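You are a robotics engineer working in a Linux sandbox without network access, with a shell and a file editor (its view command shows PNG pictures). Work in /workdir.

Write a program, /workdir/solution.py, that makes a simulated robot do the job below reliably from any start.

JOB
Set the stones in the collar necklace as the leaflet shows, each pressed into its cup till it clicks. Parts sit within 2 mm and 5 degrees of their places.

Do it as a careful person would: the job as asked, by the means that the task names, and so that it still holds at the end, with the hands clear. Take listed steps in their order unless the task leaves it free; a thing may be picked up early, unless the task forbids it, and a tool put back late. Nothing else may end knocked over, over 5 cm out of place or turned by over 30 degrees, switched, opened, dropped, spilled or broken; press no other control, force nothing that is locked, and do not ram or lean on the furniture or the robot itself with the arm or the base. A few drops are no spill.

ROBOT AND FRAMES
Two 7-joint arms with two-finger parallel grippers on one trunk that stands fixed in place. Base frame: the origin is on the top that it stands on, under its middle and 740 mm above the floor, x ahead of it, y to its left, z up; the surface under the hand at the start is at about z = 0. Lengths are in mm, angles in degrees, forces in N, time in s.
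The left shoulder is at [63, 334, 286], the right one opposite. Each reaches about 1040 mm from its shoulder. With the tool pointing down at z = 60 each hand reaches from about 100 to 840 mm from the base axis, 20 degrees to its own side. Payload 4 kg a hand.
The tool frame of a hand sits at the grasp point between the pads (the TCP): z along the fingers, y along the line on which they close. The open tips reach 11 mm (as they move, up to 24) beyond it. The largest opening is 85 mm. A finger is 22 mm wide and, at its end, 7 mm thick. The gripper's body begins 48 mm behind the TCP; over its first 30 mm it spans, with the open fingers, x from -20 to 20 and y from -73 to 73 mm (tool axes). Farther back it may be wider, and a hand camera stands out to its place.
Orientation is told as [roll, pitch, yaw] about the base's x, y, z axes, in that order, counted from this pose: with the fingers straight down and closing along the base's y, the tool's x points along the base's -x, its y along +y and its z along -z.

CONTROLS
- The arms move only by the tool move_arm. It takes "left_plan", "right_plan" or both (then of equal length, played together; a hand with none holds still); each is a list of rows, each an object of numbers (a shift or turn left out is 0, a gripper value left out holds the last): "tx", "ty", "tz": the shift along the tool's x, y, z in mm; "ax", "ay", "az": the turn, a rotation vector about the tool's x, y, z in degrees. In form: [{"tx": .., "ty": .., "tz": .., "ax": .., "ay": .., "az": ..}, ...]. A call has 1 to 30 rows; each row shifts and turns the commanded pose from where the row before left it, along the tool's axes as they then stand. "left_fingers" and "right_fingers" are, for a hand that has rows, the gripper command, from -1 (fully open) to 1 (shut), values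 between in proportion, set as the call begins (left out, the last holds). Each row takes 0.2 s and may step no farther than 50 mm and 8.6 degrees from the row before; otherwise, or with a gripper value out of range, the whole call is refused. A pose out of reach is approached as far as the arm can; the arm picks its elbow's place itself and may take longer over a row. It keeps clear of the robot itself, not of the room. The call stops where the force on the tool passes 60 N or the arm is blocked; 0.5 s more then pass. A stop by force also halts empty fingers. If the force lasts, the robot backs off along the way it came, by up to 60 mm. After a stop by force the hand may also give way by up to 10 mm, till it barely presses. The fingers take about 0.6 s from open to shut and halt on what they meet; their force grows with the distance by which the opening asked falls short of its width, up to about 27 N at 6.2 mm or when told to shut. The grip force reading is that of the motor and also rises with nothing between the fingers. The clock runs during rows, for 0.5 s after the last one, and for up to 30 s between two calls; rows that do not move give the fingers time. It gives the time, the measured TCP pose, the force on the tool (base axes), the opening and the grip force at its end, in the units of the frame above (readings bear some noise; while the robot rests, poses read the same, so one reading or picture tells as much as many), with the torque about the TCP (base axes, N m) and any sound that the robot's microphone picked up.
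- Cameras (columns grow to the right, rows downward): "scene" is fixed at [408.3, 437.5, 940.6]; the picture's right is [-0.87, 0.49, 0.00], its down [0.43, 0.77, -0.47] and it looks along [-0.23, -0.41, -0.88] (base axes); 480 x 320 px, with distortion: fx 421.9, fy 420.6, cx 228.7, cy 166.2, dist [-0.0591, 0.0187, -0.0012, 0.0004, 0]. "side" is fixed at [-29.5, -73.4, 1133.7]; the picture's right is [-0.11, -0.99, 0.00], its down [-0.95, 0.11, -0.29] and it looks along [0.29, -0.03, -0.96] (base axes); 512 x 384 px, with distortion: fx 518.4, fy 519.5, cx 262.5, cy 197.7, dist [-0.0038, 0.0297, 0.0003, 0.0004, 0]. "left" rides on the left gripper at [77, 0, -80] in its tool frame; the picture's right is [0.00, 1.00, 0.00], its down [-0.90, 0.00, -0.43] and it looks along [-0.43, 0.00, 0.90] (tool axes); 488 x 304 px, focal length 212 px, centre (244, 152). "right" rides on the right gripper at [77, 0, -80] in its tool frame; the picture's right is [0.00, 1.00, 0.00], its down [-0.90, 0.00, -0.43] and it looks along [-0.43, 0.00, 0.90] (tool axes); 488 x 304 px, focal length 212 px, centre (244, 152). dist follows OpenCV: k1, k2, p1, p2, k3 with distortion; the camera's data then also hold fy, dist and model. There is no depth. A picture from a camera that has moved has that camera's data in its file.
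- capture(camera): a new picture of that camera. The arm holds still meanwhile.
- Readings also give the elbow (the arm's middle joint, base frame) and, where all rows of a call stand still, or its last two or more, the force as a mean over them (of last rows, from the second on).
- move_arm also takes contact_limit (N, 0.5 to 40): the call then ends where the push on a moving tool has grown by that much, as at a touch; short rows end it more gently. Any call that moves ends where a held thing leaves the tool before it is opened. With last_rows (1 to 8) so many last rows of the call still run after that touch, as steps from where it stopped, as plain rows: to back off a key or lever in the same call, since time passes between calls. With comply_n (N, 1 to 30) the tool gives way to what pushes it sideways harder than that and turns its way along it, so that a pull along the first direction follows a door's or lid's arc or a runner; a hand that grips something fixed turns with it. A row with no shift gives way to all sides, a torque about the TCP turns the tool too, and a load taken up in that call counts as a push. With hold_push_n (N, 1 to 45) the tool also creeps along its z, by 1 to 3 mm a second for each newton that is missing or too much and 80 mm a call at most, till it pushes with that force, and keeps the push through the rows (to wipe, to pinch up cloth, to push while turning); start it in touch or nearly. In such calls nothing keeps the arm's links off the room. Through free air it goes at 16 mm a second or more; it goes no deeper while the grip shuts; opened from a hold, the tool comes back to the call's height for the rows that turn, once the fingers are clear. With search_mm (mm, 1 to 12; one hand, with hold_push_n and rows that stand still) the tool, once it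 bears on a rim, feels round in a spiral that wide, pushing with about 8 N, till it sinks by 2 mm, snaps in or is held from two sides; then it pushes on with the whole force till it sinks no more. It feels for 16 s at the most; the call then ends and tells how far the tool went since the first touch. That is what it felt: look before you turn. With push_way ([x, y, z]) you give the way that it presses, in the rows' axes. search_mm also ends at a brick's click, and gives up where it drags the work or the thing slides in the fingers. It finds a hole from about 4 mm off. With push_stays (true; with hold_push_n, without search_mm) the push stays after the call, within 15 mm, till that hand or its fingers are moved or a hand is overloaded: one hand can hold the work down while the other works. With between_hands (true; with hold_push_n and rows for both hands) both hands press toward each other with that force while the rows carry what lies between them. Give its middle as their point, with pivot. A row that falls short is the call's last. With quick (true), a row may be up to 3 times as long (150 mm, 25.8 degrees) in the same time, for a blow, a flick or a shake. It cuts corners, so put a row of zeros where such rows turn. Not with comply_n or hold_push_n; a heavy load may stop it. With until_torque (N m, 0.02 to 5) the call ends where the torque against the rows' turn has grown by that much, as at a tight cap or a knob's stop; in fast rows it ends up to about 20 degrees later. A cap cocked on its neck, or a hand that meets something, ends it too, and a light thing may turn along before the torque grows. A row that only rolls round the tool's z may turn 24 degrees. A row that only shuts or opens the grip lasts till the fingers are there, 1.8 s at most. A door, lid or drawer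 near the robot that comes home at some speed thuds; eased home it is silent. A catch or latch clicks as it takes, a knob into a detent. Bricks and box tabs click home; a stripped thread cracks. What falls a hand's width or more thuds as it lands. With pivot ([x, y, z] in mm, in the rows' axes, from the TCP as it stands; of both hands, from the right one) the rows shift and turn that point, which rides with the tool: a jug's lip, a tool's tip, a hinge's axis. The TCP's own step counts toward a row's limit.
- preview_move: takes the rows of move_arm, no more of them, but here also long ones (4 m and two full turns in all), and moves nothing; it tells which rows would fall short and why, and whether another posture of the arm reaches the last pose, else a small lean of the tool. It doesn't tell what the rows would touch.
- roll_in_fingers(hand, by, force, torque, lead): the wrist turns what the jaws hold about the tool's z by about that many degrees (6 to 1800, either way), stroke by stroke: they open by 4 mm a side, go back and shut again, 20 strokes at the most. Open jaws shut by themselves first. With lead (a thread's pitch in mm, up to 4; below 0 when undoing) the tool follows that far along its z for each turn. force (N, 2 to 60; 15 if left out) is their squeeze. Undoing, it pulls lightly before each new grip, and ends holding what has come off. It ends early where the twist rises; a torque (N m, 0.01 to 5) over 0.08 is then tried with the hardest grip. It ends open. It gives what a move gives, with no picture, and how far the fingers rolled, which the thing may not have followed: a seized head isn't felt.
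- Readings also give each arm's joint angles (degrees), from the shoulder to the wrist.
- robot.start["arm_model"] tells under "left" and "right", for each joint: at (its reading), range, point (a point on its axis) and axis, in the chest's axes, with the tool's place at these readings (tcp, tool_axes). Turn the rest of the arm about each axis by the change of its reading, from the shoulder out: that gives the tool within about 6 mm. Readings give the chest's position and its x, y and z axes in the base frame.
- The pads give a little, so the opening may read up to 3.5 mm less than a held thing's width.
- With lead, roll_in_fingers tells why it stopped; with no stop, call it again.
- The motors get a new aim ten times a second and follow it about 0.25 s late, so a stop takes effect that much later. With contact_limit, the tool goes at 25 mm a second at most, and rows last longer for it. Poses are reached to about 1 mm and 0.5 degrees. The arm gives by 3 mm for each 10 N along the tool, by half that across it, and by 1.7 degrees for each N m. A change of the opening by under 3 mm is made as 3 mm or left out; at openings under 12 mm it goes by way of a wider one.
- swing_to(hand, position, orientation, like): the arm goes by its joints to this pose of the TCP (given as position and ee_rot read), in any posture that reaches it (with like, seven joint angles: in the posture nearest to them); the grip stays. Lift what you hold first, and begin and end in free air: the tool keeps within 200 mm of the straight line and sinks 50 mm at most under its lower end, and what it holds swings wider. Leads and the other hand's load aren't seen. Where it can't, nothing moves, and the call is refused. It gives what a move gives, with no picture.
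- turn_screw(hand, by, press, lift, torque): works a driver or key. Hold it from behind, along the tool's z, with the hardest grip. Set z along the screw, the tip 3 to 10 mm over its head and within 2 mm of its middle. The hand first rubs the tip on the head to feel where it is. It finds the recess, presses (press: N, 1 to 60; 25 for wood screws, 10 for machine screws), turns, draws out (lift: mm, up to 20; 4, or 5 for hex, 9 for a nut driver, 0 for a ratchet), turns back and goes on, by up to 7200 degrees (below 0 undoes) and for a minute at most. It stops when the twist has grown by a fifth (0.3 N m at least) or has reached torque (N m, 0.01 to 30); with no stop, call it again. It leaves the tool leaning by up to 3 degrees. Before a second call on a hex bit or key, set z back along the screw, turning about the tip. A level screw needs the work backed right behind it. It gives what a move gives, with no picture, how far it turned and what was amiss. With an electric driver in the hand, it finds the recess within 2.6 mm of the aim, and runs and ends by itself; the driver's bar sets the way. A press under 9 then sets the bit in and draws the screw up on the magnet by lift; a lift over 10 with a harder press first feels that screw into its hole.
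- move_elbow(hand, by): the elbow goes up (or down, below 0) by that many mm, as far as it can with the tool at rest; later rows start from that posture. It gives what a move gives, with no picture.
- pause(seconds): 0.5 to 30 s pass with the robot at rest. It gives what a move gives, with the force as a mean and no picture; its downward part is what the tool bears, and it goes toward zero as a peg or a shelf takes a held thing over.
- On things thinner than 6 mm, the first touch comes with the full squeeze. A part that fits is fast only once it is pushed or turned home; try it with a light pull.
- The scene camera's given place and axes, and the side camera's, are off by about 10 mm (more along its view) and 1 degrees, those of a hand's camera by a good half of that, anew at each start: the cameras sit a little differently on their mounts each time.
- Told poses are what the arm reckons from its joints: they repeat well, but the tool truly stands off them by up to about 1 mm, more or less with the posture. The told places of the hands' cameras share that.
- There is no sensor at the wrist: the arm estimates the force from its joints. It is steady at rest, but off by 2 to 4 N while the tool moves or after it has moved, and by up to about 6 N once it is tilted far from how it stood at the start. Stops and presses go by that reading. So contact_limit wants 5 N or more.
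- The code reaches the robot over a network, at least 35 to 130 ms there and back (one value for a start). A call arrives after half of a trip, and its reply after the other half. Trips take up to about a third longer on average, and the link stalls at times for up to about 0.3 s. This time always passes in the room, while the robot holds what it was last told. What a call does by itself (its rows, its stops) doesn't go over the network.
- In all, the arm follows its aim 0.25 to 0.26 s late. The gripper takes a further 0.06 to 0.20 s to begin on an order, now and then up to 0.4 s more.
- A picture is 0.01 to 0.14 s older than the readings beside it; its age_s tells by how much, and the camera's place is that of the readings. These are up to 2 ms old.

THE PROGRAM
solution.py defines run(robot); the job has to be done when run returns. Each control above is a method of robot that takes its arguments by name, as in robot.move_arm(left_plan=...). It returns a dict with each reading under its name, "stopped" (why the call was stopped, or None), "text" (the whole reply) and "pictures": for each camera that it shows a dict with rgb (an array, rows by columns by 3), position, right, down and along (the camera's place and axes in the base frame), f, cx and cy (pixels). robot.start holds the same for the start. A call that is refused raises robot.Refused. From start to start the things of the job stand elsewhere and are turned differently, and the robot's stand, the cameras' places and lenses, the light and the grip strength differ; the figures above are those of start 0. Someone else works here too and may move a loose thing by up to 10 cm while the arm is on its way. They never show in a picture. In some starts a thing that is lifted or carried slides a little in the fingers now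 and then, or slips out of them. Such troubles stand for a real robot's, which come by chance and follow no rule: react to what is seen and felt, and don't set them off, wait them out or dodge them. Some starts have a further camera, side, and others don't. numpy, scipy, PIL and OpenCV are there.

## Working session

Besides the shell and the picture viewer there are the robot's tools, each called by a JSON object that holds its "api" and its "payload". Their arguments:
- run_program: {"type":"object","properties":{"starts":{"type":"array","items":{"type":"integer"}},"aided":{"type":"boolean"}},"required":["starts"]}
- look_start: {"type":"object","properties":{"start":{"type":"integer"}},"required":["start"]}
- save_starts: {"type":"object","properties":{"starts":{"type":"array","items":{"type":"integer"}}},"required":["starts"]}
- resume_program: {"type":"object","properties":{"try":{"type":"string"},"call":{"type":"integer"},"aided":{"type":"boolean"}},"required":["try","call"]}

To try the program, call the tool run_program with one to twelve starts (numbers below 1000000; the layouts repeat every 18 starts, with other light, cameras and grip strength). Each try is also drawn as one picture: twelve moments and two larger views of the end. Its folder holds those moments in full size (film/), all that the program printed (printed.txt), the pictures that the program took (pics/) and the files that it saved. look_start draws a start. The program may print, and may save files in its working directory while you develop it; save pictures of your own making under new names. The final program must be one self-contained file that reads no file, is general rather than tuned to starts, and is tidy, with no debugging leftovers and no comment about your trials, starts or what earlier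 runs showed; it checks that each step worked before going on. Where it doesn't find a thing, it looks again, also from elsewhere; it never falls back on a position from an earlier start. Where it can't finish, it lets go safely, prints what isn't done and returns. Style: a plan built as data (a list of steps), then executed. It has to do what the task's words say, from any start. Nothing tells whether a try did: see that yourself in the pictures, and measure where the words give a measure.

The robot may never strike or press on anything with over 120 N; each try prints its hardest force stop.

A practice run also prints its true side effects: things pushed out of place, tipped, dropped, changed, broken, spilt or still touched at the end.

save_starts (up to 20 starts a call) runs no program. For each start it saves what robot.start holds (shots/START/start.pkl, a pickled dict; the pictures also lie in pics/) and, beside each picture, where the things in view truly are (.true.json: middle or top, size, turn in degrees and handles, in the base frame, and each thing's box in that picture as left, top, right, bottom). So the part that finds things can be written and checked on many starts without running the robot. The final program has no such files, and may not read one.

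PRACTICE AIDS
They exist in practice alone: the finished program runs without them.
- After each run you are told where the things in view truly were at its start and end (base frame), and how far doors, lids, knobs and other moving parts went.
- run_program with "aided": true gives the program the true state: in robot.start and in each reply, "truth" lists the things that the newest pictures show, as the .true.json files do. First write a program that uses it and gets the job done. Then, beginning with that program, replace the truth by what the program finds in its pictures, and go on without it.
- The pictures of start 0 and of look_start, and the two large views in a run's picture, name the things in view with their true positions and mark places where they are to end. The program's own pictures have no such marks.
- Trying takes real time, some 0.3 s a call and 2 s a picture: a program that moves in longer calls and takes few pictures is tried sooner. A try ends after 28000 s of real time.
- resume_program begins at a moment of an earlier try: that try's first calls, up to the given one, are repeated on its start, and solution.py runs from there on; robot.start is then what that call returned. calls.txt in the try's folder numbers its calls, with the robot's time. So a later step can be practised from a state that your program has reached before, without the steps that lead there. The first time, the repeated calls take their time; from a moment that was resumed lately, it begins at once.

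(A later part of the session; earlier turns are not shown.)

{"api": "run_program", "payload": {"starts": [1,2,3,8,9,13,15,0], "aided": true}}

```text
start 1: the program ran to its end; ended at 730 s after 496 calls; force stops 0; side effects: none; picture: runs/019_start1/film.png
truly, at the start (base frame, mm): pearl stone middle [142.0, 237.0, 6.0], turned 88.0 degrees; round stone middle [135.0, -259.0, 6.0], turned -120.0 degrees; pearl stone middle [238.0, 157.0, 16.0], turned 21.0 degrees; round stone middle [211.0, -272.0, 16.0], turned -52.0 degrees; pearl stone middle [214.0, 112.0, 16.0], turned -90.0 degrees; round stone middle [233.0, -429.0, 16.0], turned -31.0 degrees; pearl stone middle [207.0, 49.0, 16.0], turned -22.0 degrees; oval stone middle [226.0, 254.0, 6.0], turned 57.0 degrees; square stone middle [283.0, 273.0, 6.0], turned 130.0 degrees; oval stone middle [287.0, -377.0, 16.0], turned -124.0 degrees; oval stone middle [287.0, -429.0, 16.0], turned -131.0 degrees; square stone middle [168.0, 46.0, 6.0], turned 107.0 degrees; oval stone middle [233.0, -377.0, 16.0], turned -145.0 degrees; hexagon stone middle [133.0, 127.0, 6.0], turned 62.0 degrees; teardrop stone middle [288.0, -273.0, 16.0], turned -88.0 degrees; necklace leaflet middle [601.0, -122.0, 133.0], turned -89.0 degrees
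truly, at the end (base frame, mm): pearl stone middle [374.0, -48.0, 30.0], turned 44.0 degrees; round stone middle [350.0, -174.0, 30.0], turned -180.0 degrees; pearl stone middle [375.0, -191.0, 30.0], turned -11.0 degrees; round stone middle [328.0, -119.0, 30.0], turned -30.0 degrees; pearl stone middle [334.0, -90.0, 30.0], turned -121.0 degrees; round stone middle [350.0, -65.0, 30.0], turned -91.0 degrees; pearl stone middle [334.0, -149.0, 30.0], turned -54.0 degrees; oval stone middle [345.0, -32.0, 30.0], turned 89.0 degrees; square stone middle [316.0, -61.0, 30.0], turned -179.0 degrees; oval stone middle [301.0, -140.0, 30.0], turned -89.0 degrees; oval stone middle [301.0, -99.0, 30.0], turned -91.0 degrees; square stone middle [317.0, -178.0, 30.0], turned 91.0 degrees; oval stone middle [345.0, -207.0, 30.0], turned 90.0 degrees; hexagon stone middle [272.0, -120.0, 30.0], turned 31.0 degrees; teardrop stone middle [236.0, -120.0, 30.0], turned -90.0 degrees; collar necklace middle [345.0, -119.0, 25.0], turned -90.0 degrees
All stones are set.

start 2: the program ran to its end; ended at 671 s after 484 calls; force stops 0; side effects: none; picture: runs/019_start2/film.png
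truly, at the start (base frame, mm): pearl stone middle [225.0, 227.0, 16.0], turned 72.0 degrees; round stone middle [218.0, -300.0, 16.0], turned 168.0 degrees; pearl stone middle [178.0, 277.0, 6.0], turned 28.0 degrees; round stone middle [106.0, -249.0, 6.0], turned 176.0 degrees; pearl stone middle [180.0, 244.0, 6.0], turned -81.0 degrees; round stone middle [233.0, -429.0, 16.0], turned -31.0 degrees; pearl stone middle [136.0, 35.0, 6.0], turned 51.0 degrees; oval stone middle [306.0, 275.0, 6.0], turned 143.0 degrees; square stone middle [179.0, 122.0, 6.0], turned 42.0 degrees; oval stone middle [287.0, -377.0, 16.0], turned -124.0 degrees; oval stone middle [287.0, -429.0, 16.0], turned -131.0 degrees; square stone middle [156.0, 106.0, 6.0], turned 81.0 degrees; oval stone middle [233.0, -377.0, 16.0], turned -145.0 degrees; hexagon stone middle [274.0, 210.0, 16.0], turned -117.0 degrees; teardrop stone middle [288.0, -273.0, 16.0], turned -88.0 degrees; necklace leaflet middle [619.0, -113.0, 133.0], turned -92.0 degrees
truly, at the end (base frame, mm): pearl stone middle [336.0, -88.0, 30.0], turned 27.0 degrees; round stone middle [330.0, -117.0, 30.0], turned -179.0 degrees; pearl stone middle [376.0, -46.0, 30.0], turned -1.0 degrees; round stone middle [352.0, -171.0, 30.0], turned 70.0 degrees; pearl stone middle [376.0, -188.0, 30.0], turned -144.0 degrees; round stone middle [352.0, -63.0, 30.0], turned -91.0 degrees; pearl stone middle [335.0, -146.0, 30.0], turned -7.0 degrees; oval stone middle [347.0, -29.0, 30.0], turned -89.0 degrees; square stone middle [318.0, -59.0, 30.0], turned 91.0 degrees; oval stone middle [303.0, -137.0, 30.0], turned -90.0 degrees; oval stone middle [346.0, -205.0, 30.0], turned -89.0 degrees; square stone middle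 [318.0, -175.0, 30.0], turned 90.0 degrees; oval stone middle [303.0, -97.0, 30.0], turned -91.0 degrees; hexagon stone middle [274.0, -117.0, 30.0], turned -150.0 degrees; teardrop stone middle [238.0, -117.0, 30.0], turned -89.0 degrees; collar necklace middle [346.0, -117.0, 25.0], turned -90.0 degrees
All stones are set.

start 3: the program ran to its end; ended at 628 s after 481 calls; force stops 0; side effects: none; picture: runs/019_start3/film.png
truly, at the start (base frame, mm): pearl stone middle [234.0, 262.0, 6.0], turned 155.0 degrees; round stone middle [246.0, -301.0, 16.0], turned 7.0 degrees; pearl stone middle [171.0, 210.0, 6.0], turned 91.0 degrees; round stone middle [168.0, -256.0, 6.0], turned 117.0 degrees; pearl stone middle [175.0, -5.0, 6.0], turned -173.0 degrees; round stone middle [233.0, -429.0, 16.0], turned -31.0 degrees; pearl stone middle [259.0, 219.0, 16.0], turned 171.0 degrees; oval stone middle [244.0, 146.0, 16.0], turned -107.0 degrees; square stone middle [136.0, 75.0, 6.0], turned -105.0 degrees; oval stone middle [287.0, -377.0, 16.0], turned -124.0 degrees; oval stone middle [287.0, -429.0, 16.0], turned -131.0 degrees; square stone middle [162.0, 147.0, 6.0], turned 137.0 degrees; oval stone middle [233.0, -377.0, 16.0], turned -145.0 degrees; hexagon stone middle [250.0, 73.0, 16.0], turned -60.0 degrees; teardrop stone middle [288.0, -273.0, 16.0], turned -88.0 degrees; necklace leaflet middle [610.0, -122.0, 133.0], turned -91.0 degrees
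truly, at the end (base frame, mm): pearl stone middle [376.0, -45.0, 30.0], turned 134.0 degrees; round stone middle [329.0, -116.0, 30.0], turned 33.0 degrees; pearl stone middle [375.0, -187.0, 30.0], turned 32.0 degrees; round stone middle [351.0, -170.0, 30.0], turned 148.0 degrees; pearl stone middle [335.0, -145.0, 30.0], turned 151.0 degrees; round stone middle [351.0, -62.0, 30.0], turned -89.0 degrees; pearl stone middle [335.0, -87.0, 30.0], turned 139.0 degrees; oval stone middle [302.0, -136.0, 30.0], turned -89.0 degrees; square stone middle [317.0, -174.0, 30.0], turned -180.0 degrees; oval stone middle [302.0, -96.0, 30.0], turned -90.0 degrees; oval stone middle [346.0, -28.0, 30.0], turned -90.0 degrees; square stone middle [318.0, -58.0, 30.0], turned -180.0 degrees; oval stone middle [346.0, -204.0, 30.0], turned 90.0 degrees; hexagon stone middle [273.0, -116.0, 30.0], turned -90.0 degrees; teardrop stone middle [237.0, -116.0, 30.0], turned -90.0 degrees; collar necklace middle [346.0, -116.0, 25.0], turned -90.0 degrees
All stones are set.

start 8: the program ran to its end; ended at 894 s after 606 calls; force stops 0; side effects: none; picture: runs/019_start8/film.png
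truly, at the start (base frame, mm): pearl stone middle [196.0, 271.0, 7.0], turned -9.0 degrees; round stone middle [169.0, -321.0, 6.0], turned -174.0 degrees; pearl stone middle [334.0, 129.0, 16.0], turned 168.0 degrees; round stone middle [88.0, -247.0, 6.0], turned 78.0 degrees; pearl stone middle [258.0, 273.0, 6.0], turned 33.0 degrees; round stone middle [233.0, -429.0, 16.0], turned -31.0 degrees; pearl stone middle [151.0, 238.0, 6.0], turned 11.0 degrees; oval stone middle [278.0, 229.0, 16.0], turned 35.0 degrees; square stone middle [277.0, 21.0, 16.0], turned -130.0 degrees; oval stone middle [287.0, -377.0, 16.0], turned -124.0 degrees; oval stone middle [287.0, -429.0, 16.0], turned -131.0 degrees; square stone middle [159.0, 96.0, 6.0], turned 167.0 degrees; oval stone middle [233.0, -377.0, 16.0], turned -145.0 degrees; hexagon stone middle [222.0, 283.0, 6.0], turned 9.0 degrees; teardrop stone middle [288.0, -273.0, 16.0], turned -88.0 degrees; polishing cloth middle [368.0, -625.0, 18.0], its own corners [[276.0, -570.0, 11.0], [274.0, -638.0, 8.0], [445.0, -659.0, 1.0], [460.0, -559.0, 2.0]], 27% lying open
truly, at the end (base frame, mm): pearl stone middle [373.0, -48.0, 31.0], turned 15.0 degrees; round stone middle [169.0, -321.0, 6.0], turned -174.0 degrees; pearl stone middle [333.0, -147.0, 30.0], turned 139.0 degrees; round stone middle [88.0, -247.0, 6.0], turned 78.0 degrees; pearl stone middle [374.0, -189.0, 30.0], turned -29.0 degrees; round stone middle [233.0, -429.0, 16.0], turned -31.0 degrees; pearl stone middle [333.0, -88.0, 30.0], turned -32.0 degrees; oval stone middle [278.0, 229.0, 16.0], turned 35.0 degrees; square stone middle [277.0, 21.0, 16.0], turned -130.0 degrees; oval stone middle [287.0, -377.0, 16.0], turned -124.0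 degrees; oval stone middle [287.0, -429.0, 16.0], turned -131.0 degrees; square stone middle [159.0, 96.0, 6.0], turned 167.0 degrees; oval stone middle [233.0, -377.0, 16.0], turned -145.0 degrees; hexagon stone middle [222.0, 283.0, 6.0], turned 9.0 degrees; teardrop stone middle [288.0, -273.0, 16.0], turned -88.0 degrees; collar necklace middle [344.0, -118.0, 25.0], turned -90.0 degrees
Stopped: a pearl stone couldn't be set.
Not done: step 2 pearl, step 3 round, step 3 round, step 3 round, step 4 oval, step 4 oval, step 4 oval, step 4 oval, step 5 square, step 5 square, step 6 teardrop, step 6 hexagon.

start 9: the program ran to its end; ended at 631 s after 502 calls; force stops 0; side effects: none; picture: runs/019_start9/film.png
truly, at the start (base frame, mm): pearl stone middle [236.0, 25.0, 16.0], turned -166.0 degrees; round stone middle [126.0, -289.0, 6.0], turned -53.0 degrees; pearl stone middle [268.0, 53.0, 16.0], turned -176.0 degrees; round stone middle [261.0, -336.0, 16.0], turned -154.0 degrees; pearl stone middle [141.0, 251.0, 6.0], turned 53.0 degrees; round stone middle [233.0, -429.0, 16.0], turned -31.0 degrees; pearl stone middle [303.0, 198.0, 16.0], turned -83.0 degrees; oval stone middle [160.0, 124.0, 6.0], turned -101.0 degrees; square stone middle [234.0, 202.0, 16.0], turned -106.0 degrees; oval stone middle [287.0, -377.0, 16.0], turned -124.0 degrees; oval stone middle [287.0, -429.0, 16.0], turned -131.0 degrees; square stone middle [279.0, 297.0, 6.0], turned 131.0 degrees; oval stone middle [233.0, -377.0, 16.0], turned -145.0 degrees; hexagon stone middle [216.0, 103.0, 16.0], turned 101.0 degrees; teardrop stone middle [288.0, -273.0, 16.0], turned -88.0 degrees; necklace leaflet middle [610.0, -208.0, 133.0], turned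 -87.0 degrees
truly, at the end (base frame, mm): pearl stone middle [333.0, -89.0, 30.0], turned 162.0 degrees; round stone middle [350.0, -173.0, 30.0], turned -125.0 degrees; pearl stone middle [333.0, -148.0, 30.0], turned 151.0 degrees; round stone middle [328.0, -119.0, 30.0], turned -149.0 degrees; pearl stone middle [374.0, -190.0, 30.0], turned -7.0 degrees; round stone middle [350.0, -64.0, 30.0], turned -90.0 degrees; pearl stone middle [374.0, -47.0, 30.0], turned -91.0 degrees; oval stone middle [301.0, -139.0, 30.0], turned -90.0 degrees; square stone middle [316.0, -177.0, 30.0], turned -90.0 degrees; oval stone middle [301.0, -98.0, 30.0], turned -90.0 degrees; oval stone middle [344.0, -31.0, 30.0], turned -91.0 degrees; square stone middle [316.0, -60.0, 30.0], turned -180.0 degrees; oval stone middle [344.0, -206.0, 30.0], turned 89.0 degrees; hexagon stone middle [272.0, -119.0, 30.0], turned 90.0 degrees; teardrop stone middle [236.0, -119.0, 30.0], turned -90.0 degrees; collar necklace middle [344.0, -119.0, 25.0], turned -90.0 degrees
All stones are set.

start 13: the program ran to its end; ended at 618 s after 491 calls; force stops 0; side effects: none; picture: runs/019_start13/film.png
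truly, at the start (base frame, mm): pearl stone middle [253.0, 260.0, 6.0], turned 5.0 degrees; round stone middle [179.0, -322.0, 6.0], turned -140.0 degrees; pearl stone middle [280.0, 132.0, 16.0], turned 52.0 degrees; round stone middle [147.0, -291.0, 6.0], turned -22.0 degrees; pearl stone middle [194.0, 64.0, 6.0], turned -176.0 degrees; round stone middle [233.0, -429.0, 16.0], turned -31.0 degrees; pearl stone middle [157.0, 121.0, 6.0], turned -129.0 degrees; oval stone middle [164.0, 252.0, 6.0], turned -124.0 degrees; square stone middle [212.0, 102.0, 16.0], turned 164.0 degrees; oval stone middle [287.0, -377.0, 16.0], turned -124.0 degrees; oval stone middle [287.0, -429.0, 16.0], turned -131.0 degrees; square stone middle [323.0, 285.0, 6.0], turned 108.0 degrees; oval stone middle [233.0, -377.0, 16.0], turned -145.0 degrees; hexagon stone middle [211.0, 251.0, 6.0], turned -84.0 degrees; teardrop stone middle [288.0, -273.0, 16.0], turned -88.0 degrees; necklace leaflet middle [623.0, -127.0, 133.0], turned -87.0 degrees
truly, at the end (base frame, mm): pearl stone middle [374.0, -188.0, 30.0], turned -60.0 degrees; round stone middle [350.0, -62.0, 30.0], turned 1.0 degrees; pearl stone middle [334.0, -87.0, 30.0], turned 36.0 degrees; round stone middle [328.0, -117.0, 30.0], turned 37.0 degrees; pearl stone middle [375.0, -45.0, 30.0], turned 147.0 degrees; round stone middle [350.0, -171.0, 30.0], turned 0.0 degrees; pearl stone middle [334.0, -146.0, 30.0], turned 175.0 degrees; oval stone middle [345.0, -29.0, 30.0], turned -91.0 degrees; square stone middle [316.0, -175.0, 30.0], turned 180.0 degrees; oval stone middle [301.0, -137.0, 30.0], turned -90.0 degrees; oval stone middle [345.0, -204.0, 30.0], turned -90.0 degrees; square stone middle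 [317.0, -58.0, 30.0], turned 90.0 degrees; oval stone middle [301.0, -96.0, 30.0], turned -90.0 degrees; hexagon stone middle [272.0, -117.0, 30.0], turned -30.0 degrees; teardrop stone middle [236.0, -116.0, 30.0], turned -89.0 degrees; collar necklace middle [345.0, -117.0, 25.0], turned -90.0 degrees
All stones are set.

start 15: the program ran to its end; ended at 504 s after 388 calls; force stops 0; side effects: none; picture: runs/019_start15/film.png
truly, at the start (base frame, mm): pearl stone middle [130.0, 92.0, 6.0], turned 78.0 degrees; round stone middle [107.0, -241.0, 6.0], turned -33.0 degrees; pearl stone middle [122.0, 139.0, 6.0], turned 177.0 degrees; round stone middle [13.0, -241.0, 6.0], turned -164.0 degrees; pearl stone middle [191.0, 264.0, 7.0], turned 177.0 degrees; round stone middle [183.0, -429.0, 16.0], turned -31.0 degrees; pearl stone middle [120.0, 192.0, 6.0], turned -98.0 degrees; oval stone middle [157.0, 196.0, 16.0], turned -124.0 degrees; square stone middle [280.0, 111.0, 16.0], turned 5.0 degrees; oval stone middle [237.0, -377.0, 16.0], turned -124.0 degrees; oval stone middle [237.0, -429.0, 16.0], turned -131.0 degrees; square stone middle [230.0, 184.0, 16.0], turned 163.0 degrees; oval stone middle [183.0, -377.0, 16.0], turned -145.0 degrees; hexagon stone middle [269.0, 228.0, 16.0], turned 164.0 degrees; teardrop stone middle [238.0, -273.0, 16.0], turned -88.0 degrees; polishing cloth middle [318.0, -625.0, 18.0], its own corners [[226.0, -570.0, 11.0], [224.0, -638.0, 8.0], [395.0, -659.0, 1.0], [410.0, -559.0, 2.0]], 27% lying open
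truly, at the end (base frame, mm): pearl stone middle [371.0, 61.0, 17.0], turned -166.0 degrees; round stone middle [107.0, -241.0, 6.0], turned -33.0 degrees; pearl stone middle [283.0, -147.0, 30.0], turned 120.0 degrees; round stone middle [13.0, -241.0, 6.0], turned -164.0 degrees; pearl stone middle [274.0, 165.0, 17.0], turned 150.0 degrees; round stone middle [183.0, -429.0, 16.0], turned -31.0 degrees; pearl stone middle [283.0, -89.0, 30.0], turned -143.0 degrees; oval stone middle [157.0, 196.0, 16.0], turned -124.0 degrees; square stone middle [280.0, 111.0, 16.0], turned 5.0 degrees; oval stone middle [237.0, -377.0, 16.0], turned -124.0 degrees; oval stone middle [237.0, -429.0, 16.0], turned -131.0 degrees; square stone middle [230.0, 184.0, 16.0], turned 163.0 degrees; oval stone middle [183.0, -377.0, 16.0], turned -145.0 degrees; hexagon stone middle [336.0, 180.0, 16.0], turned 164.0 degrees; teardrop stone middle [238.0, -273.0, 16.0], turned -88.0 degrees; collar necklace middle [294.0, -118.0, 25.0], turned -90.0 degrees
Stopped: a pearl stone couldn't be set.
Not done: step 2 pearl, step 2 pearl, step 3 round, step 3 round, step 3 round, step 4 oval, step 4 oval, step 4 oval, step 4 oval, step 5 square, step 5 square, step 6 teardrop, step 6 hexagon.

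start 0: the program ran to its end; ended at 580 s after 456 calls; force stops 0; side effects: none; picture: runs/019_start0/film.png
truly, at the start (base frame, mm): pearl stone middle [94.0, 49.0, 6.0], turned -49.0 degrees; round stone middle [107.0, -223.0, 6.0], turned 11.0 degrees; pearl stone middle [262.0, 86.0, 16.0], turned 54.0 degrees; round stone middle [218.0, -336.0, 16.0], turned 81.0 degrees; pearl stone middle [259.0, 272.0, 6.0], turned 171.0 degrees; round stone middle [183.0, -429.0, 16.0], turned -31.0 degrees; pearl stone middle [114.0, 2.0, 6.0], turned 76.0 degrees; oval stone middle [199.0, 210.0, 16.0], turned 41.0 degrees; square stone middle [244.0, 162.0, 16.0], turned -60.0 degrees; oval stone middle [237.0, -377.0, 16.0], turned -124.0 degrees; oval stone middle [237.0, -429.0, 16.0], turned -131.0 degrees; square stone middle [255.0, 34.0, 16.0], turned -123.0 degrees; oval stone middle [183.0, -377.0, 16.0], turned -145.0 degrees; hexagon stone middle [284.0, 145.0, 16.0], turned -83.0 degrees; teardrop stone middle [238.0, -273.0, 16.0], turned -88.0 degrees; necklace leaflet middle [575.0, -53.0, 133.0], turned -93.0 degrees
truly, at the end (base frame, mm): pearl stone middle [324.0, -190.0, 30.0], turned -93.0 degrees; round stone middle [277.0, -118.0, 30.0], turned 118.0 degrees; pearl stone middle [283.0, -148.0, 30.0], turned 39.0 degrees; round stone middle [299.0, -173.0, 30.0], turned 94.0 degrees; pearl stone middle [324.0, -47.0, 30.0], turned 140.0 degrees; round stone middle [299.0, -64.0, 30.0], turned -60.0 degrees; pearl stone middle [283.0, -89.0, 30.0], turned 47.0 degrees; oval stone middle [250.0, -139.0, 30.0], turned 92.0 degrees; square stone middle [266.0, -60.0, 30.0], turned -90.0 degrees; oval stone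 middle [250.0, -98.0, 30.0], turned -89.0 degrees; oval stone middle [294.0, -31.0, 30.0], turned 87.0 degrees; square stone middle [266.0, -177.0, 30.0], turned -90.0 degrees; oval stone middle [294.0, -206.0, 30.0], turned -89.0 degrees; hexagon stone middle [221.0, -118.0, 30.0], turned -89.0 degrees; teardrop stone middle [185.0, -119.0, 30.0], turned -90.0 degrees; collar necklace middle [294.0, -118.0, 25.0], turned -90.0 degrees
All stones are set.
```

```bash
cd /workdir/runs; grep -h "real time" 019*/dbg.txt | cut -c1-200; grep -n "CUP" 019_start8/dbg.txt; awk '/CUP/{n++} n>=4' 019_start8/dbg.txt | grep -v preview | head -90 | cut -c1-175
```

```text
#453 real time 1167.51 cpu 18.28 ((move_arm 298 1039) (capture 64 66) (preview_move 91 46))
#493 real time 1389.51 cpu 23.27 ((move_arm 319 1223) (capture 71 75) (preview_move 103 70))
#488 real time 1308.12 cpu 25.35 ((move_arm 317 1150) (capture 73 77) (preview_move 98 58))
#385 real time 968.97 cpu 53.88 ((move_arm 210 736) (capture 72 78) (preview_move 103 102))
#481 real time 1303.94 cpu 22.48 ((move_arm 311 1141) (capture 72 81) (preview_move 98 60))
#478 real time 1239.54 cpu 19.86 ((move_arm 318 1102) (capture 69 69) (preview_move 91 50))
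#603 real time 1498.51 cpu 48.52 ((move_arm 285 1226) (capture 142 127) (preview_move 176 99))
#499 real time 1295.05 cpu 24.58 ((move_arm 318 1132) (capture 72 73) (preview_move 109 67))
13:#65 CUP pearl [69.3 29.2 27.0]
24:#87 CUP pearl [69.3 -29.2 27.0]
43:#126 CUP pearl [28.8 71.2 27.0]
55:#149 CUP pearl [28.8 -71.2 27.0]
#149 CUP pearl [28.8 -71.2 27.0]
#152   fit None 1 (pearl [196.3 272.1 6.76] 90.00 -6.84 0.69) T:pear [196.0, 271.0, 7.0] y-9.0 t90
#155   fit None 2 (pearl [196.7 271.9 6.76] 90.00 -8.82 0.75) T:pear [196.0, 271.0, 7.0] y-9.0 t90
#155   fit None 1 (pearl [196.7 271.9 6.76] 90.00 -9.10 0.62) T:pear [196.0, 271.0, 7.0] y-9.0 t90
#158   fit None 2 (pearl [196.3 272.2 6.76] 90.00 -7.59 0.77) T:pear [196.0, 271.0, 7.0] y-9.0 t90
#158   fit None 1 (pearl [196.3 272.2 6.76] 90.00 -7.16 0.73) T:pear [196.0, 271.0, 7.0] y-9.0 t90
#161   fit None 2 (pearl [196.3 271.8 6.76] 90.00 -9.20 0.76) T:pear [196.0, 271.0, 7.0] y-9.0 t90
#161   fit None 1 (pearl [196.3 271.8 6.76] 90.00 -9.64 0.61) T:pear [196.0, 271.0, 7.0] y-9.0 t90
#164   searched [164.0 268.0 10.0] 189 12
#167   fit None 1 (pearl [196.0 272.0 6.76] 90.00 -8.54 0.67) T:pear [196.0, 271.0, 7.0] y-9.0 t90
#170   fit None 2 (pearl [197.2 272.3 6.76] 90.00 -5.67 0.83) T:pear [196.0, 271.0, 7.0] y-9.0 t90
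#170   fit None 1 (pearl [197.5 275.4 6.76] 90.00 172.79 0.76) T:pear [196.0, 271.0, 7.0] y-9.0 t90
#173   fit None 2 (pearl [196.6 272.3 6.76] 90.00 -7.77 0.81) T:pear [196.0, 271.0, 7.0] y-9.0 t90
#173   fit None 1 (pearl [196.6 272.2 6.76] 90.00 -8.43 0.65) T:pear [196.0, 271.0, 7.0] y-9.0 t90
#176   fit None 2 (pearl [197.0 272.3 6.76] 90.00 -11.19 0.81) T:pear [196.0, 271.0, 7.0] y-9.0 t90
#176   fit None 1 (pearl [197.6 275.2 6.76] 90.00 171.24 0.77) T:pear [196.0, 271.0, 7.0] y-9.0 t90
#179   searched [164.0 268.0 10.0] 204 12
#182   fit None 1 (pearl [196.7 272.1 6.76] 90.00 -8.56 0.66) T:pear [196.0, 271.0, 7.0] y-9.0 t90
#185   fit None 2 (pearl [197.2 272.4 6.76] 90.00 -12.69 0.91) T:pear [196.0, 271.0, 7.0] y-9.0 t90
#185   fit None 1 (pearl [197.9 275.5 6.76] 90.00 168.86 0.84) T:pear [196.0, 271.0, 7.0] y-9.0 t90
#188   fit None 2 (pearl [196.8 271.9 6.76] 90.00 -11.33 0.90) T:pear [196.0, 271.0, 7.0] y-9.0 t90
#188   fit None 1 (pearl [196.9 272.0 6.76] 90.00 -8.57 0.68) T:pear [196.0, 271.0, 7.0] y-9.0 t90
#191   fit None 2 (pearl [196.6 272.2 6.76] 90.00 -6.91 0.84) T:pear [196.0, 271.0, 7.0] y-9.0 t90
#191   fit None 1 (pearl [197.0 275.3 6.76] 90.00 171.70 0.76) T:pear [196.0, 271.0, 7.0] y-9.0 t90
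#194   searched [240.0 270.0 10.0] 196 12
#197   fit None 1 (pearl [197.0 275.0 6.76] 90.00 170.98 0.79) T:pear [196.0, 271.0, 7.0] y-9.0 t90
#200   fit None 2 (pearl [196.8 272.2 6.76] 90.00 -8.00 0.75) T:pear [196.0, 271.0, 7.0] y-9.0 t90
#200   fit None 1 (pearl [196.8 272.2 6.76] 90.00 -8.94 0.53) T:pear [196.0, 271.0, 7.0] y-9.0 t90
#203   fit pearl 2 (pearl [196.6 272.0 6.76] 90.00 -6.68 0.37) T:pear [196.0, 271.0, 7.0] y-9.0 t90
#203   plan turn () 0
#203   plan shift () 0
#203   plan rescue ((r 1.90 0 303) (r 2.10 0 102) (r 2.10 20 273) (r 2.10 0 92) (r 2.10 0 293) (r 2.20 20 283)) 14
#206   fit pearl 2 (pearl [197.2 272.7 6.76] 90.00 -5.83 0.22) T:pear [196.0, 271.0, 7.0] y-9.0 t90
#206   plan turn () 0
#206   plan shift () 0
#206   plan rescue ((r 1.30 0 303) (r 1.60 0 293) (r 2.00 0 102) (r 2.00 0 313) (r 2.10 20 283) (r 2.10 0 92)) 14
#210   took [-0.25 0.16 -0.99] gap 14.00 14.97 held [-1.59 4.84 19.4] pitch -0.00 0.00 (51.70 79.00 -75.50 64.10 73.70 82.00 86.90)
#213   put [-0.09 0.23 -1.09] [-0.20 -0.20 -0.20] (33.90 74.50 -75.70 84.30 73.00 77.90 65.60)
#218   fit pearl 1 (pearl [270.8 168.0 16.8] 90.00 -19.01 0.35) T:pear [271.0, 167.0, 17.0] y-20.0 t90
#221   fit pearl 2 (pearl [272.4 169.4 16.8] 90.00 -18.65 0.42) T:pear [271.0, 167.0, 17.0] y-20.0 t90
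#221   plan turn ((l 5.80 -5 110) (l 6.40 -10 110) (l 6.50 -15 110) (l 6.90 -20 110) (l 7.40 -25 111) (l 7.80 0 110)) 6
#221 switch to left
#229   fit pearl 2 (pearl [269.5 165.2 15.2] 0.00 -76.67 0.15) T:pear [271.0, 167.0, 17.0] y-20.0 t90
#229   plan set ((l 3.10 0 96) (l 3.20 -10 126) (l 3.40 -10 96) (r 3.40 0 201) (r 3.40 0 81) (r 3.40 0 141)) 20
#233   took [1.10 -1.39 1.25] gap 14.30 13.52 held [0.00 0.00 26.7] pitch 0.00 0.00 (34.30 29.00 -4.90 139.20 11.90 12.10 71.60)
#236   hover cup [0.37 0.42 0.00] true ([-2.54 0.13 21.1] 90) [-0.59 0.00 21.9]
#237   above [-0.57 -0.59 7.40]
#238   seat (0 0 0) [-1.84 -0.73 -1.40] [-0.70 1.50 4.90]
#243   top [-0.32 -1.68 1.90] [0.20 3.50 11.4] 0.00
#243 PRINT Step 2, pearl: the stone doesn't sit in its cup; trying again.
#250   searched [386.7 -10.0 10.0] 204 11
#253   stray pearl [340.4 -202.5 28.0] T:pear [374.0, -189.0, 30.0] y-29.0 t0
#253   stray pearl [317.0 -175.3 28.0] T:pear [333.0, -147.0, 30.0] y139.0 t0
#253   stray pearl [347.1 -171.3 28.0] T:pear [333.0, -147.0, 30.0] y139.0 t0
#253   searched [343.3 -123.3 10.0] 177 14
#262   stray pearl [343.1 -205.3 28.0] T:pear [374.0, -189.0, 30.0] y-29.0 t0
#262   searched [360.0 -170.0 10.0] 202 12
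#268   stray pearl [342.9 -206.0 28.0] T:pear [374.0, -189.0, 30.0] y-29.0 t0
#268   searched [360.0 -170.0 10.0] 202 12
#274   stray pearl [343.1 -205.5 28.0] T:pear [374.0, -189.0, 30.0] y-29.0 t0
#274   searched [360.0 -170.0 10.0] 202 12
#280   stray pearl [343.3 -205.5 28.0] T:pear [374.0, -189.0, 30.0] y-29.0 t0
#280   searched [360.0 -170.0 10.0] 202 12
#286   searched [386.7 -170.0 10.0] 205 11
#289   searched [294.5 -242.7 10.0] 173 11
#292   searched [213.3 -316.7 10.0] 138 11
#295   searched [388.6 75.7 10.0] 93 11
#298   searched [92.0 -26.0 10.0] 61 11
#301   searched [137.8 -405.6 10.0] 36 11
#304   searched [440.0 -490.0 10.0] 35 11
#307   searched [10.0 -90.0 10.0] 30 11
#310   searched [310.0 280.0 10.0] 12 11
#311    no way [258.6 -1.96 152.3 80.7 -0.00 0.00 0.00] [729.9 -97.5 101.9 238.2 -0.00 28.0 -0.00]
#311 switch to right
#318   searched [70.0 -480.0 10.0] 5 11
#318    no way [146.9 -85.8 158.2 169.6 -0.00 -15.0 -0.00] [536.8 98.9 136.6 145.9 0.00 15.0 -0.00]
#322   searched [10.0 270.0 10.0] 1 11
#322    no way [526.3 93.3 136.4 191.5 0.00 15.0 -0.00] [616.9 103.0 130.1 122.0 0.00 15.0 -0.00]
#322    no way [526.3 93.3 136.4 191.5 0.00 15.0 -0.00] [595.3 100.0 116.0 145.0 0.00 28.0 -0.00]
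#322    no way [526.3 93.3 136.4 191.5 0.00 15.0 -0.00] [654.7 103.6 116.0 101.4 0.00 28.0 -0.00]
#322    no way [526.3 93.3 136.4 191.5 0.00 15.0 -0.00] [672.0 97.8 137.0 287.3 -0.00 -15.0 -0.00]
#322    no way [526.3 93.3 136.4 191.5 0.00 15.0 -0.00] [569.1 101.9 101.9 143.1 0.00 28.0 -0.00]
#322 switch to left
#330   searched [0.00 350.0 10.0] 0 11
#330 PRINT Step 2, pearl: no loose pearl stone was found; trying again.
#331    no way [92.6 158.0 155.0 173.4 -0.00 -28.0 -0.00] [87.8 -152.6 155.2 173.4 -0.00 -28.0 -0.00]
#331    no way [92.6 158.0 155.0 173.4 -0.00 -28.0 -0.00] [85.4 -159.3 155.2 160.1 -0.00 -28.0 -0.00]
#331 switch to right
#339   searched [10.0 300.0 10.0] 231 11
#342   searched [128.9 270.0 10.0] 196 11
```

```bash
cd /workdir/runs; awk '/CUP/{n++} n>=3' 019_start15/dbg.txt | grep -v preview | head -100 | cut -c1-175
```

```text
#126 CUP pearl [28.8 71.2 27.0]
#129   fit None 1 (pearl [130.6 91.7 6.80] 180.00 120.13 0.11) T:pear [130.0, 92.0, 6.0] y78.0 t180
#132   fit pearl 2 (pearl [130.9 91.6 6.80] 180.00 119.61 0.09) T:pear [130.0, 92.0, 6.0] y78.0 t180
#132   plan turn ((r 6.50 -25 233) (r 6.50 -25 86) (r 6.60 -25 116) (r 6.80 -25 262)) 4
#135   fit pearl 2 (pearl [131.0 91.4 6.80] 180.00 161.79 0.18) T:pear [130.0, 92.0, 6.0] y78.0 t180
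#135   plan turn ((r 5.60 -25 245) (r 6.30 -25 98)) 2
#139   took [0.41 0.52 0.28] gap 13.70 13.52 held [-6.54 0.00 20.3] pitch -25.00 65.00 (76.50 54.50 -32.10 93.50 47.50 67.60 15.10)
#143   put [-0.02 -0.18 -0.24] [2.20 0.10 5.50] (86.90 83.60 33.50 46.40 13.30 99.00 -131.00)
#148   fit pearl 1 (pearl [371.9 56.7 16.8] 90.00 26.67 0.26) T:pear [372.0, 55.0, 17.0] y-150.0 t90
#151   fit pearl 2 (pearl [372.3 56.2 16.8] 90.00 26.92 0.40) T:pear [372.0, 55.0, 17.0] y-150.0 t90
#151   plan turn ((r 4.20 -10 67) (r 4.50 -15 67) (r 4.60 -5 67) (r 4.60 0 66) (r 4.80 -20 67) (r 5.60 32 247)) 11
#154   fit pearl 2 (pearl [374.5 52.0 15.2] 0.00 -112.93 0.14) T:pear [372.0, 55.0, 17.0] y-150.0 t90
#154   plan set ((r 2.30 0 62) (r 2.80 0 92) (r 3.20 0 182) (r 3.30 -10 61) (r 3.30 0 212) (r 3.40 0 242)) 20
#158   took [-0.10 -0.26 -0.25] gap 15.20 13.52 held [0.00 -0.00 26.7] pitch 0.00 0.00 (59.70 44.70 14.80 96.40 -16.00 41.20 -104.90)
#158 PRINT Step 2, pearl: the fingers didn't close on the stone's band; trying again.
#162   put [0.25 -0.45 -0.10] [-0.20 -1.60 4.30] (59.10 44.80 13.10 95.80 -14.20 41.30 -99.00)
#170   fit pearl 1 (pearl [371.0 62.2 16.8] 90.00 13.29 0.27) T:pear [371.0, 61.0, 17.0] y-166.0 t90
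#173   fit pearl 2 (pearl [371.8 61.7 16.8] 90.00 13.30 0.41) T:pear [371.0, 61.0, 17.0] y-166.0 t90
#173   plan turn ((r 4.20 -10 53) (r 4.50 -15 53) (r 4.60 -5 52) (r 4.70 0 52) (r 4.80 -20 53) (r 5.60 -25 53)) 11
#176 PRINT Step 2, pearl: the stone doesn't lie as it did; trying again.
#180   fit None 1 (pearl [191.2 264.4 6.76] 90.00 -2.84 0.66) T:pear [191.0, 264.0, 7.0] y177.0 t90
#183   fit None 2 (pearl [191.0 264.8 6.76] 90.00 -5.20 0.46) T:pear [191.0, 264.0, 7.0] y177.0 t90
#183   plan turn ((r 7.40 -25 7)) 1
#183   plan shift ((r 1.40 0 187) (r 1.50 10 187) (r 1.50 -10 187) (r 2.60 20 187) (r 3.90 -20 187) (l 5.20 -30 114)) 6
#186   fit pearl 2 (pearl [191.2 265.0 6.76] 90.00 -5.09 0.28) T:pear [191.0, 264.0, 7.0] y177.0 t90
#186   plan turn ((r 7.80 -25 7)) 1
#186   plan shift ((r 0.30 0 187) (r 0.50 10 187) (r 0.50 -10 187) (r 2.10 20 187) (r 3.40 -20 187) (l 5.20 -30 114)) 6
#190   took [-0.12 0.35 0.39] gap 14.00 13.52 held [3.65 -0.00 19.4] pitch -0.00 -0.00 (69.30 58.70 -17.60 67.10 17.70 57.00 -3.90)
#193   put [-0.08 0.30 -0.41] [0.30 -0.60 1.40] (59.80 49.60 -12.20 85.10 12.80 46.80 -16.60)
#198   fit pearl 1 (pearl [273.2 167.4 15.2] 0.00 0.00 0.00) T:pear [271.0, 166.0, 17.0] y151.0 t90
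#198   plan set ((r 3.00 0 158) (r 3.00 0 188) (r 3.10 0 128) (r 3.10 0 218) (r 3.20 0 98) (r 3.30 0 248)) 20
#201   fit pearl 2 (pearl [272.4 166.4 16.8] 90.00 -24.51 0.56) T:pear [271.0, 166.0, 17.0] y151.0 t90
#201   plan turn () 0
#201   plan shift ((r 0.70 0 179) (r 0.80 10 179) (r 0.80 -10 179) (r 1.40 -20 179) (l 2.00 -10 103) (l 2.30 -20 104)) 16
#204   fit pearl 2 (pearl [272.0 166.3 16.8] 90.00 -29.25 0.59) T:pear [271.0, 166.0, 17.0] y151.0 t90
#204   plan turn () 0
#204   plan shift ((r 0.10 0 174) (r 0.20 -10 174) (r 0.20 10 174) (r 1.30 -20 174) (l 2.00 -10 99) (l 2.30 -20 99)) 16
#208   took [0.21 -0.72 -0.41] gap 13.70 13.52 held [3.65 0.00 19.4] pitch -0.00 0.00 (59.60 49.60 -12.40 85.10 12.70 47.00 -15.90)
#211   put [0.22 -0.20 -1.01] [0.30 -0.60 2.30] (59.70 49.80 -12.20 84.80 12.50 47.10 -16.50)
#216   fit pearl 1 (pearl [273.3 167.6 16.8] 90.00 -30.11 0.69) T:pear [272.0, 167.0, 17.0] y150.0 t90
#219   fit pearl 2 (pearl [273.0 167.6 16.8] 90.00 -29.14 0.22) T:pear [272.0, 167.0, 17.0] y150.0 t90
#219   plan turn () 0
#219   plan shift ((r 1.10 0 174) (r 1.20 -10 174) (r 1.20 10 174) (r 1.80 -20 174) (l 2.10 -10 99) (l 2.30 -20 99)) 16
#222   fit pearl 2 (pearl [273.3 167.1 16.8] 90.00 -29.91 0.39) T:pear [272.0, 167.0, 17.0] y150.0 t90
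#222   plan turn () 0
#222   plan shift ((r 0.10 0 173) (r 0.20 -10 173) (r 0.20 10 173) (r 1.30 -20 173) (l 2.10 -10 98) (l 2.30 -20 98)) 16
#226   took [-0.04 -0.40 -0.51] gap 14.00 13.52 held [3.65 -0.00 19.4] pitch -0.00 -0.00 (59.90 49.70 -12.00 84.90 12.80 47.00 -16.70)
#229   put [0.32 -0.20 -1.11] [1.10 -0.30 1.60] (60.00 49.70 -12.00 84.90 12.80 46.90 -16.80)
#234   fit pearl 1 (pearl [276.3 167.1 15.2] 0.00 0.00 0.00) T:pear [275.0, 165.0, 17.0] y150.0 t90
#234   plan set ((r 3.00 0 159) (r 3.00 0 189) (r 3.10 0 129) (r 3.10 0 219) (r 3.20 0 99) (r 3.30 0 249)) 20
#237   fit pearl 2 (pearl [275.4 165.8 16.8] 90.00 -29.41 0.55) T:pear [275.0, 165.0, 17.0] y150.0 t90
#237   plan turn () 0
#237   plan shift ((r 0.10 0 174) (r 0.80 10 174) (r 0.80 -10 174) (r 1.40 -20 174) (l 2.00 -10 98) (l 2.30 -20 99)) 16
#241   took [-0.05 0.27 0.19] gap 13.70 13.52 held [3.65 0.00 19.4] pitch -0.00 -0.00 (59.50 49.60 -12.20 85.00 12.80 47.00 -15.90)
#244   put [-0.08 0.50 0.19] [1.20 -0.10 2.90] (59.90 49.60 -12.10 85.00 12.60 46.90 -16.60)
#249   fit pearl 1 (pearl [273.9 168.5 15.2] 0.00 0.00 0.00) T:pear [272.0, 167.0, 17.0] y150.0 t90
#249   plan set ((r 3.00 0 158) (r 3.00 0 188) (r 3.10 0 128) (r 3.10 0 218) (r 3.20 0 98) (r 3.30 0 248)) 20
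#252   fit pearl 2 (pearl [273.1 167.4 16.8] 90.00 -24.73 0.55) T:pear [272.0, 167.0, 17.0] y150.0 t90
#252   plan turn () 0
#252   plan shift ((r 0.70 0 178) (r 0.80 -10 178) (r 0.80 10 178) (r 1.40 -20 178) (l 2.00 -10 103) (l 2.30 -20 103)) 16
#255   fit pearl 2 (pearl [272.7 167.2 16.8] 90.00 -29.85 0.60) T:pear [272.0, 167.0, 17.0] y150.0 t90
#255   plan turn () 0
#255   plan shift ((r 0.10 0 173) (r 0.20 -10 173) (r 0.20 10 173) (r 1.30 -20 173) (l 2.10 -10 98) (l 2.30 -20 98)) 16
#259   took [-0.13 -0.37 0.19] gap 13.70 13.52 held [3.65 0.00 19.4] pitch 0.00 0.00 (59.20 49.70 -13.10 85.00 13.60 47.10 -17.30)
#262   put [0.32 -0.20 -1.01] [0.20 -0.50 1.70] (59.20 49.80 -13.10 84.90 13.60 47.10 -17.30)
#267   fit pearl 1 (pearl [273.8 169.0 15.2] 0.00 0.00 0.00) T:pear [272.0, 167.0, 17.0] y150.0 t90
#267   plan set ((r 3.00 0 158) (r 3.00 0 188) (r 3.10 0 128) (r 3.10 0 218) (r 3.20 0 98) (r 3.30 0 248)) 20
#270   fit pearl 2 (pearl [273.1 167.9 16.8] 90.00 -23.54 0.53) T:pear [272.0, 167.0, 17.0] y150.0 t90
#270   plan turn () 0
#270   plan shift ((r 0.70 0 180) (r 0.80 10 180) (r 0.80 -10 180) (r 1.40 -20 180) (l 1.90 -10 104) (l 2.30 -20 105)) 16
#273   fit pearl 2 (pearl [272.6 167.7 16.8] 90.00 -29.23 0.57) T:pear [272.0, 167.0, 17.0] y150.0 t90
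#273   plan turn () 0
#273   plan shift ((r 0.10 0 174) (r 0.20 -10 174) (r 0.20 10 174) (r 1.30 -20 174) (l 2.10 -10 99) (l 2.30 -20 99)) 16
#277   took [0.76 -0.32 -0.01] gap 13.70 13.52 held [3.65 -0.00 19.4] pitch -0.00 0.00 (59.40 49.80 -13.00 84.80 13.60 47.30 -16.80)
#280   put [0.62 -0.20 -0.91] [-0.20 0.00 1.30] (59.40 49.90 -12.80 84.90 13.50 47.10 -17.20)
#285   fit pearl 1 (pearl [273.3 168.7 15.2] 0.00 0.00 0.00) T:pear [271.0, 167.0, 17.0] y150.0 t90
#285   plan set ((r 3.00 0 158) (r 3.00 0 188) (r 3.10 0 128) (r 3.10 0 218) (r 3.20 0 98) (r 3.30 0 248)) 20
#288   fit pearl 2 (pearl [272.4 167.4 16.8] 90.00 -24.13 0.53) T:pear [271.0, 167.0, 17.0] y150.0 t90
#288   plan turn () 0
#288   plan shift ((r 0.70 0 179) (r 0.80 10 179) (r 0.80 -10 179) (r 1.40 -20 179) (l 2.00 -10 104) (l 2.30 -20 104)) 16
#291   fit pearl 2 (pearl [272.2 167.5 16.8] 90.00 -29.62 0.57) T:pear [271.0, 167.0, 17.0] y150.0 t90
#291   plan turn () 0
#291   plan shift ((r 0.10 0 173) (r 0.20 -10 174) (r 0.20 10 173) (r 1.30 -20 174) (l 2.10 -10 98) (l 2.30 -20 99)) 16
#295   took [0.61 0.11 -0.41] gap 13.70 13.52 held [3.65 -0.00 19.4] pitch 0.00 0.00 (59.40 49.80 -12.80 84.90 13.20 47.00 -16.90)
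#298   put [0.02 0.20 -1.51] [-0.50 0.20 2.10] (59.40 49.80 -12.80 85.00 13.20 46.80 -17.00)
#303   fit pearl 1 (pearl [272.8 167.2 16.8] 90.00 -30.37 0.73) T:pear [272.0, 166.0, 17.0] y150.0 t90
#306   fit pearl 2 (pearl [272.6 167.2 16.8] 90.00 -29.38 0.24) T:pear [272.0, 166.0, 17.0] y150.0 t90
#306   plan turn () 0
#306   plan shift ((r 1.10 0 174) (r 1.20 -10 174) (r 1.20 10 174) (r 1.80 -20 174) (l 2.10 -10 98) (l 2.30 -20 99)) 16
#309   fit pearl 2 (pearl [272.8 166.8 16.8] 90.00 -30.99 0.39) T:pear [272.0, 166.0, 17.0] y150.0 t90
#309   plan turn () 0
#309   plan shift ((r 0.10 0 172) (r 0.20 -10 172) (r 0.20 10 172) (r 1.30 -20 172) (l 2.10 -10 97) (l 2.30 -20 97)) 16
#313   took [-0.18 -0.42 0.09] gap 13.70 13.52 held [3.65 0.00 19.4] pitch -0.00 -0.00 (59.60 49.60 -12.40 85.10 12.90 47.00 -17.70)
#316   put [0.32 -0.00 -0.11] [0.30 -0.50 3.40] (59.50 49.70 -12.60 84.90 13.10 47.10 -17.00)
#321   fit pearl 1 (pearl [273.5 167.6 16.8] 90.00 -29.66 0.72) T:pear [273.0, 167.0, 17.0] y150.0 t90
#324   fit pearl 2 (pearl [273.2 167.9 16.8] 90.00 -28.00 0.23) T:pear [273.0, 167.0, 17.0] y150.0 t90
#324   plan turn () 0
#324   plan shift ((r 1.10 0 175) (r 1.20 -10 175) (r 1.30 10 175) (r 1.80 -20 175) (l 2.00 -10 100) (l 2.30 -20 100)) 16
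#327   fit pearl 2 (pearl [273.7 167.5 16.8] 90.00 -30.01 0.38) T:pear [273.0, 167.0, 17.0] y150.0 t90
#327   plan turn () 0
```

```bash
cd /workdir; ls; ls dev dev/parts runs | head -150; wc -l dev/parts/*.py dev/debug.py; cat dev/build.sh
```

```text
__pycache__
dev
pics
runs
shots
solution.py
start0
dev:
a.png
b.png
base.py
build.sh
c.png
collect1.py
data.py
debug.py
e1.py
e2.py
e3.py
e4.py
m_left0.png
m_left1.png
m_right0.png
m_right1.png
m_scene0.png
m_scene1.png
m_side0.png
m_side1.png
mont.py
neck1.pkl
neck1.py
o1.txt
o2.txt
p1.py
p1a.txt
p2.py
parts
parts_013
probe1.py
show.py
t1.py
t1a.txt
t1b.txt
t2.py
t3.py
t4.py
truths.py
v1.py
v10.py
v2.py
v3.py
v4.py
v5.py
v6.py
v7.py
v8.py
v9.py
vis.py
w1.py
w10.py
w2.py
w3.pkl
w3.py
w4.py
w5.py
w6.py
w7.py
w8.py
w9.py
x1.py

dev/parts:
a_head.py
b_hand.py
c_necklace.py
d_stones.py
e_plan.py
f_job.py

runs:
002_start1
004_start0
005_start0
006_start0
007_start0
008_start1
009_start1
010_start15
010_start20
010_start22
010_start31
010_start6
011_start15
012_start3
013_start0
013_start1
013_start13
013_start3
013_start4
013_start6
013_start7
013_start9
014_start0
015_start0
016_start0
017_start0
018_start0
019_start0
019_start1
019_start13
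019_start15
019_start2
019_start3
019_start8
019_start9
  181 dev/parts/a_head.py
  276 dev/parts/b_hand.py
  198 dev/parts/c_necklace.py
  310 dev/parts/d_stones.py
  256 dev/parts/e_plan.py
  427 dev/parts/f_job.py
   48 dev/debug.py
 1696 total
#!/bin/bash
# build.sh [final | extra files]
cd /workdir
if [ "$1" = final ]; then cat dev/parts/[a-z]_*.py | grep -v '# DBG$' > solution.py
else cat dev/parts/[a-z]_*.py dev/debug.py "$@" > solution.py; fi
python -m py_compile solution.py && wc -l solution.py
```

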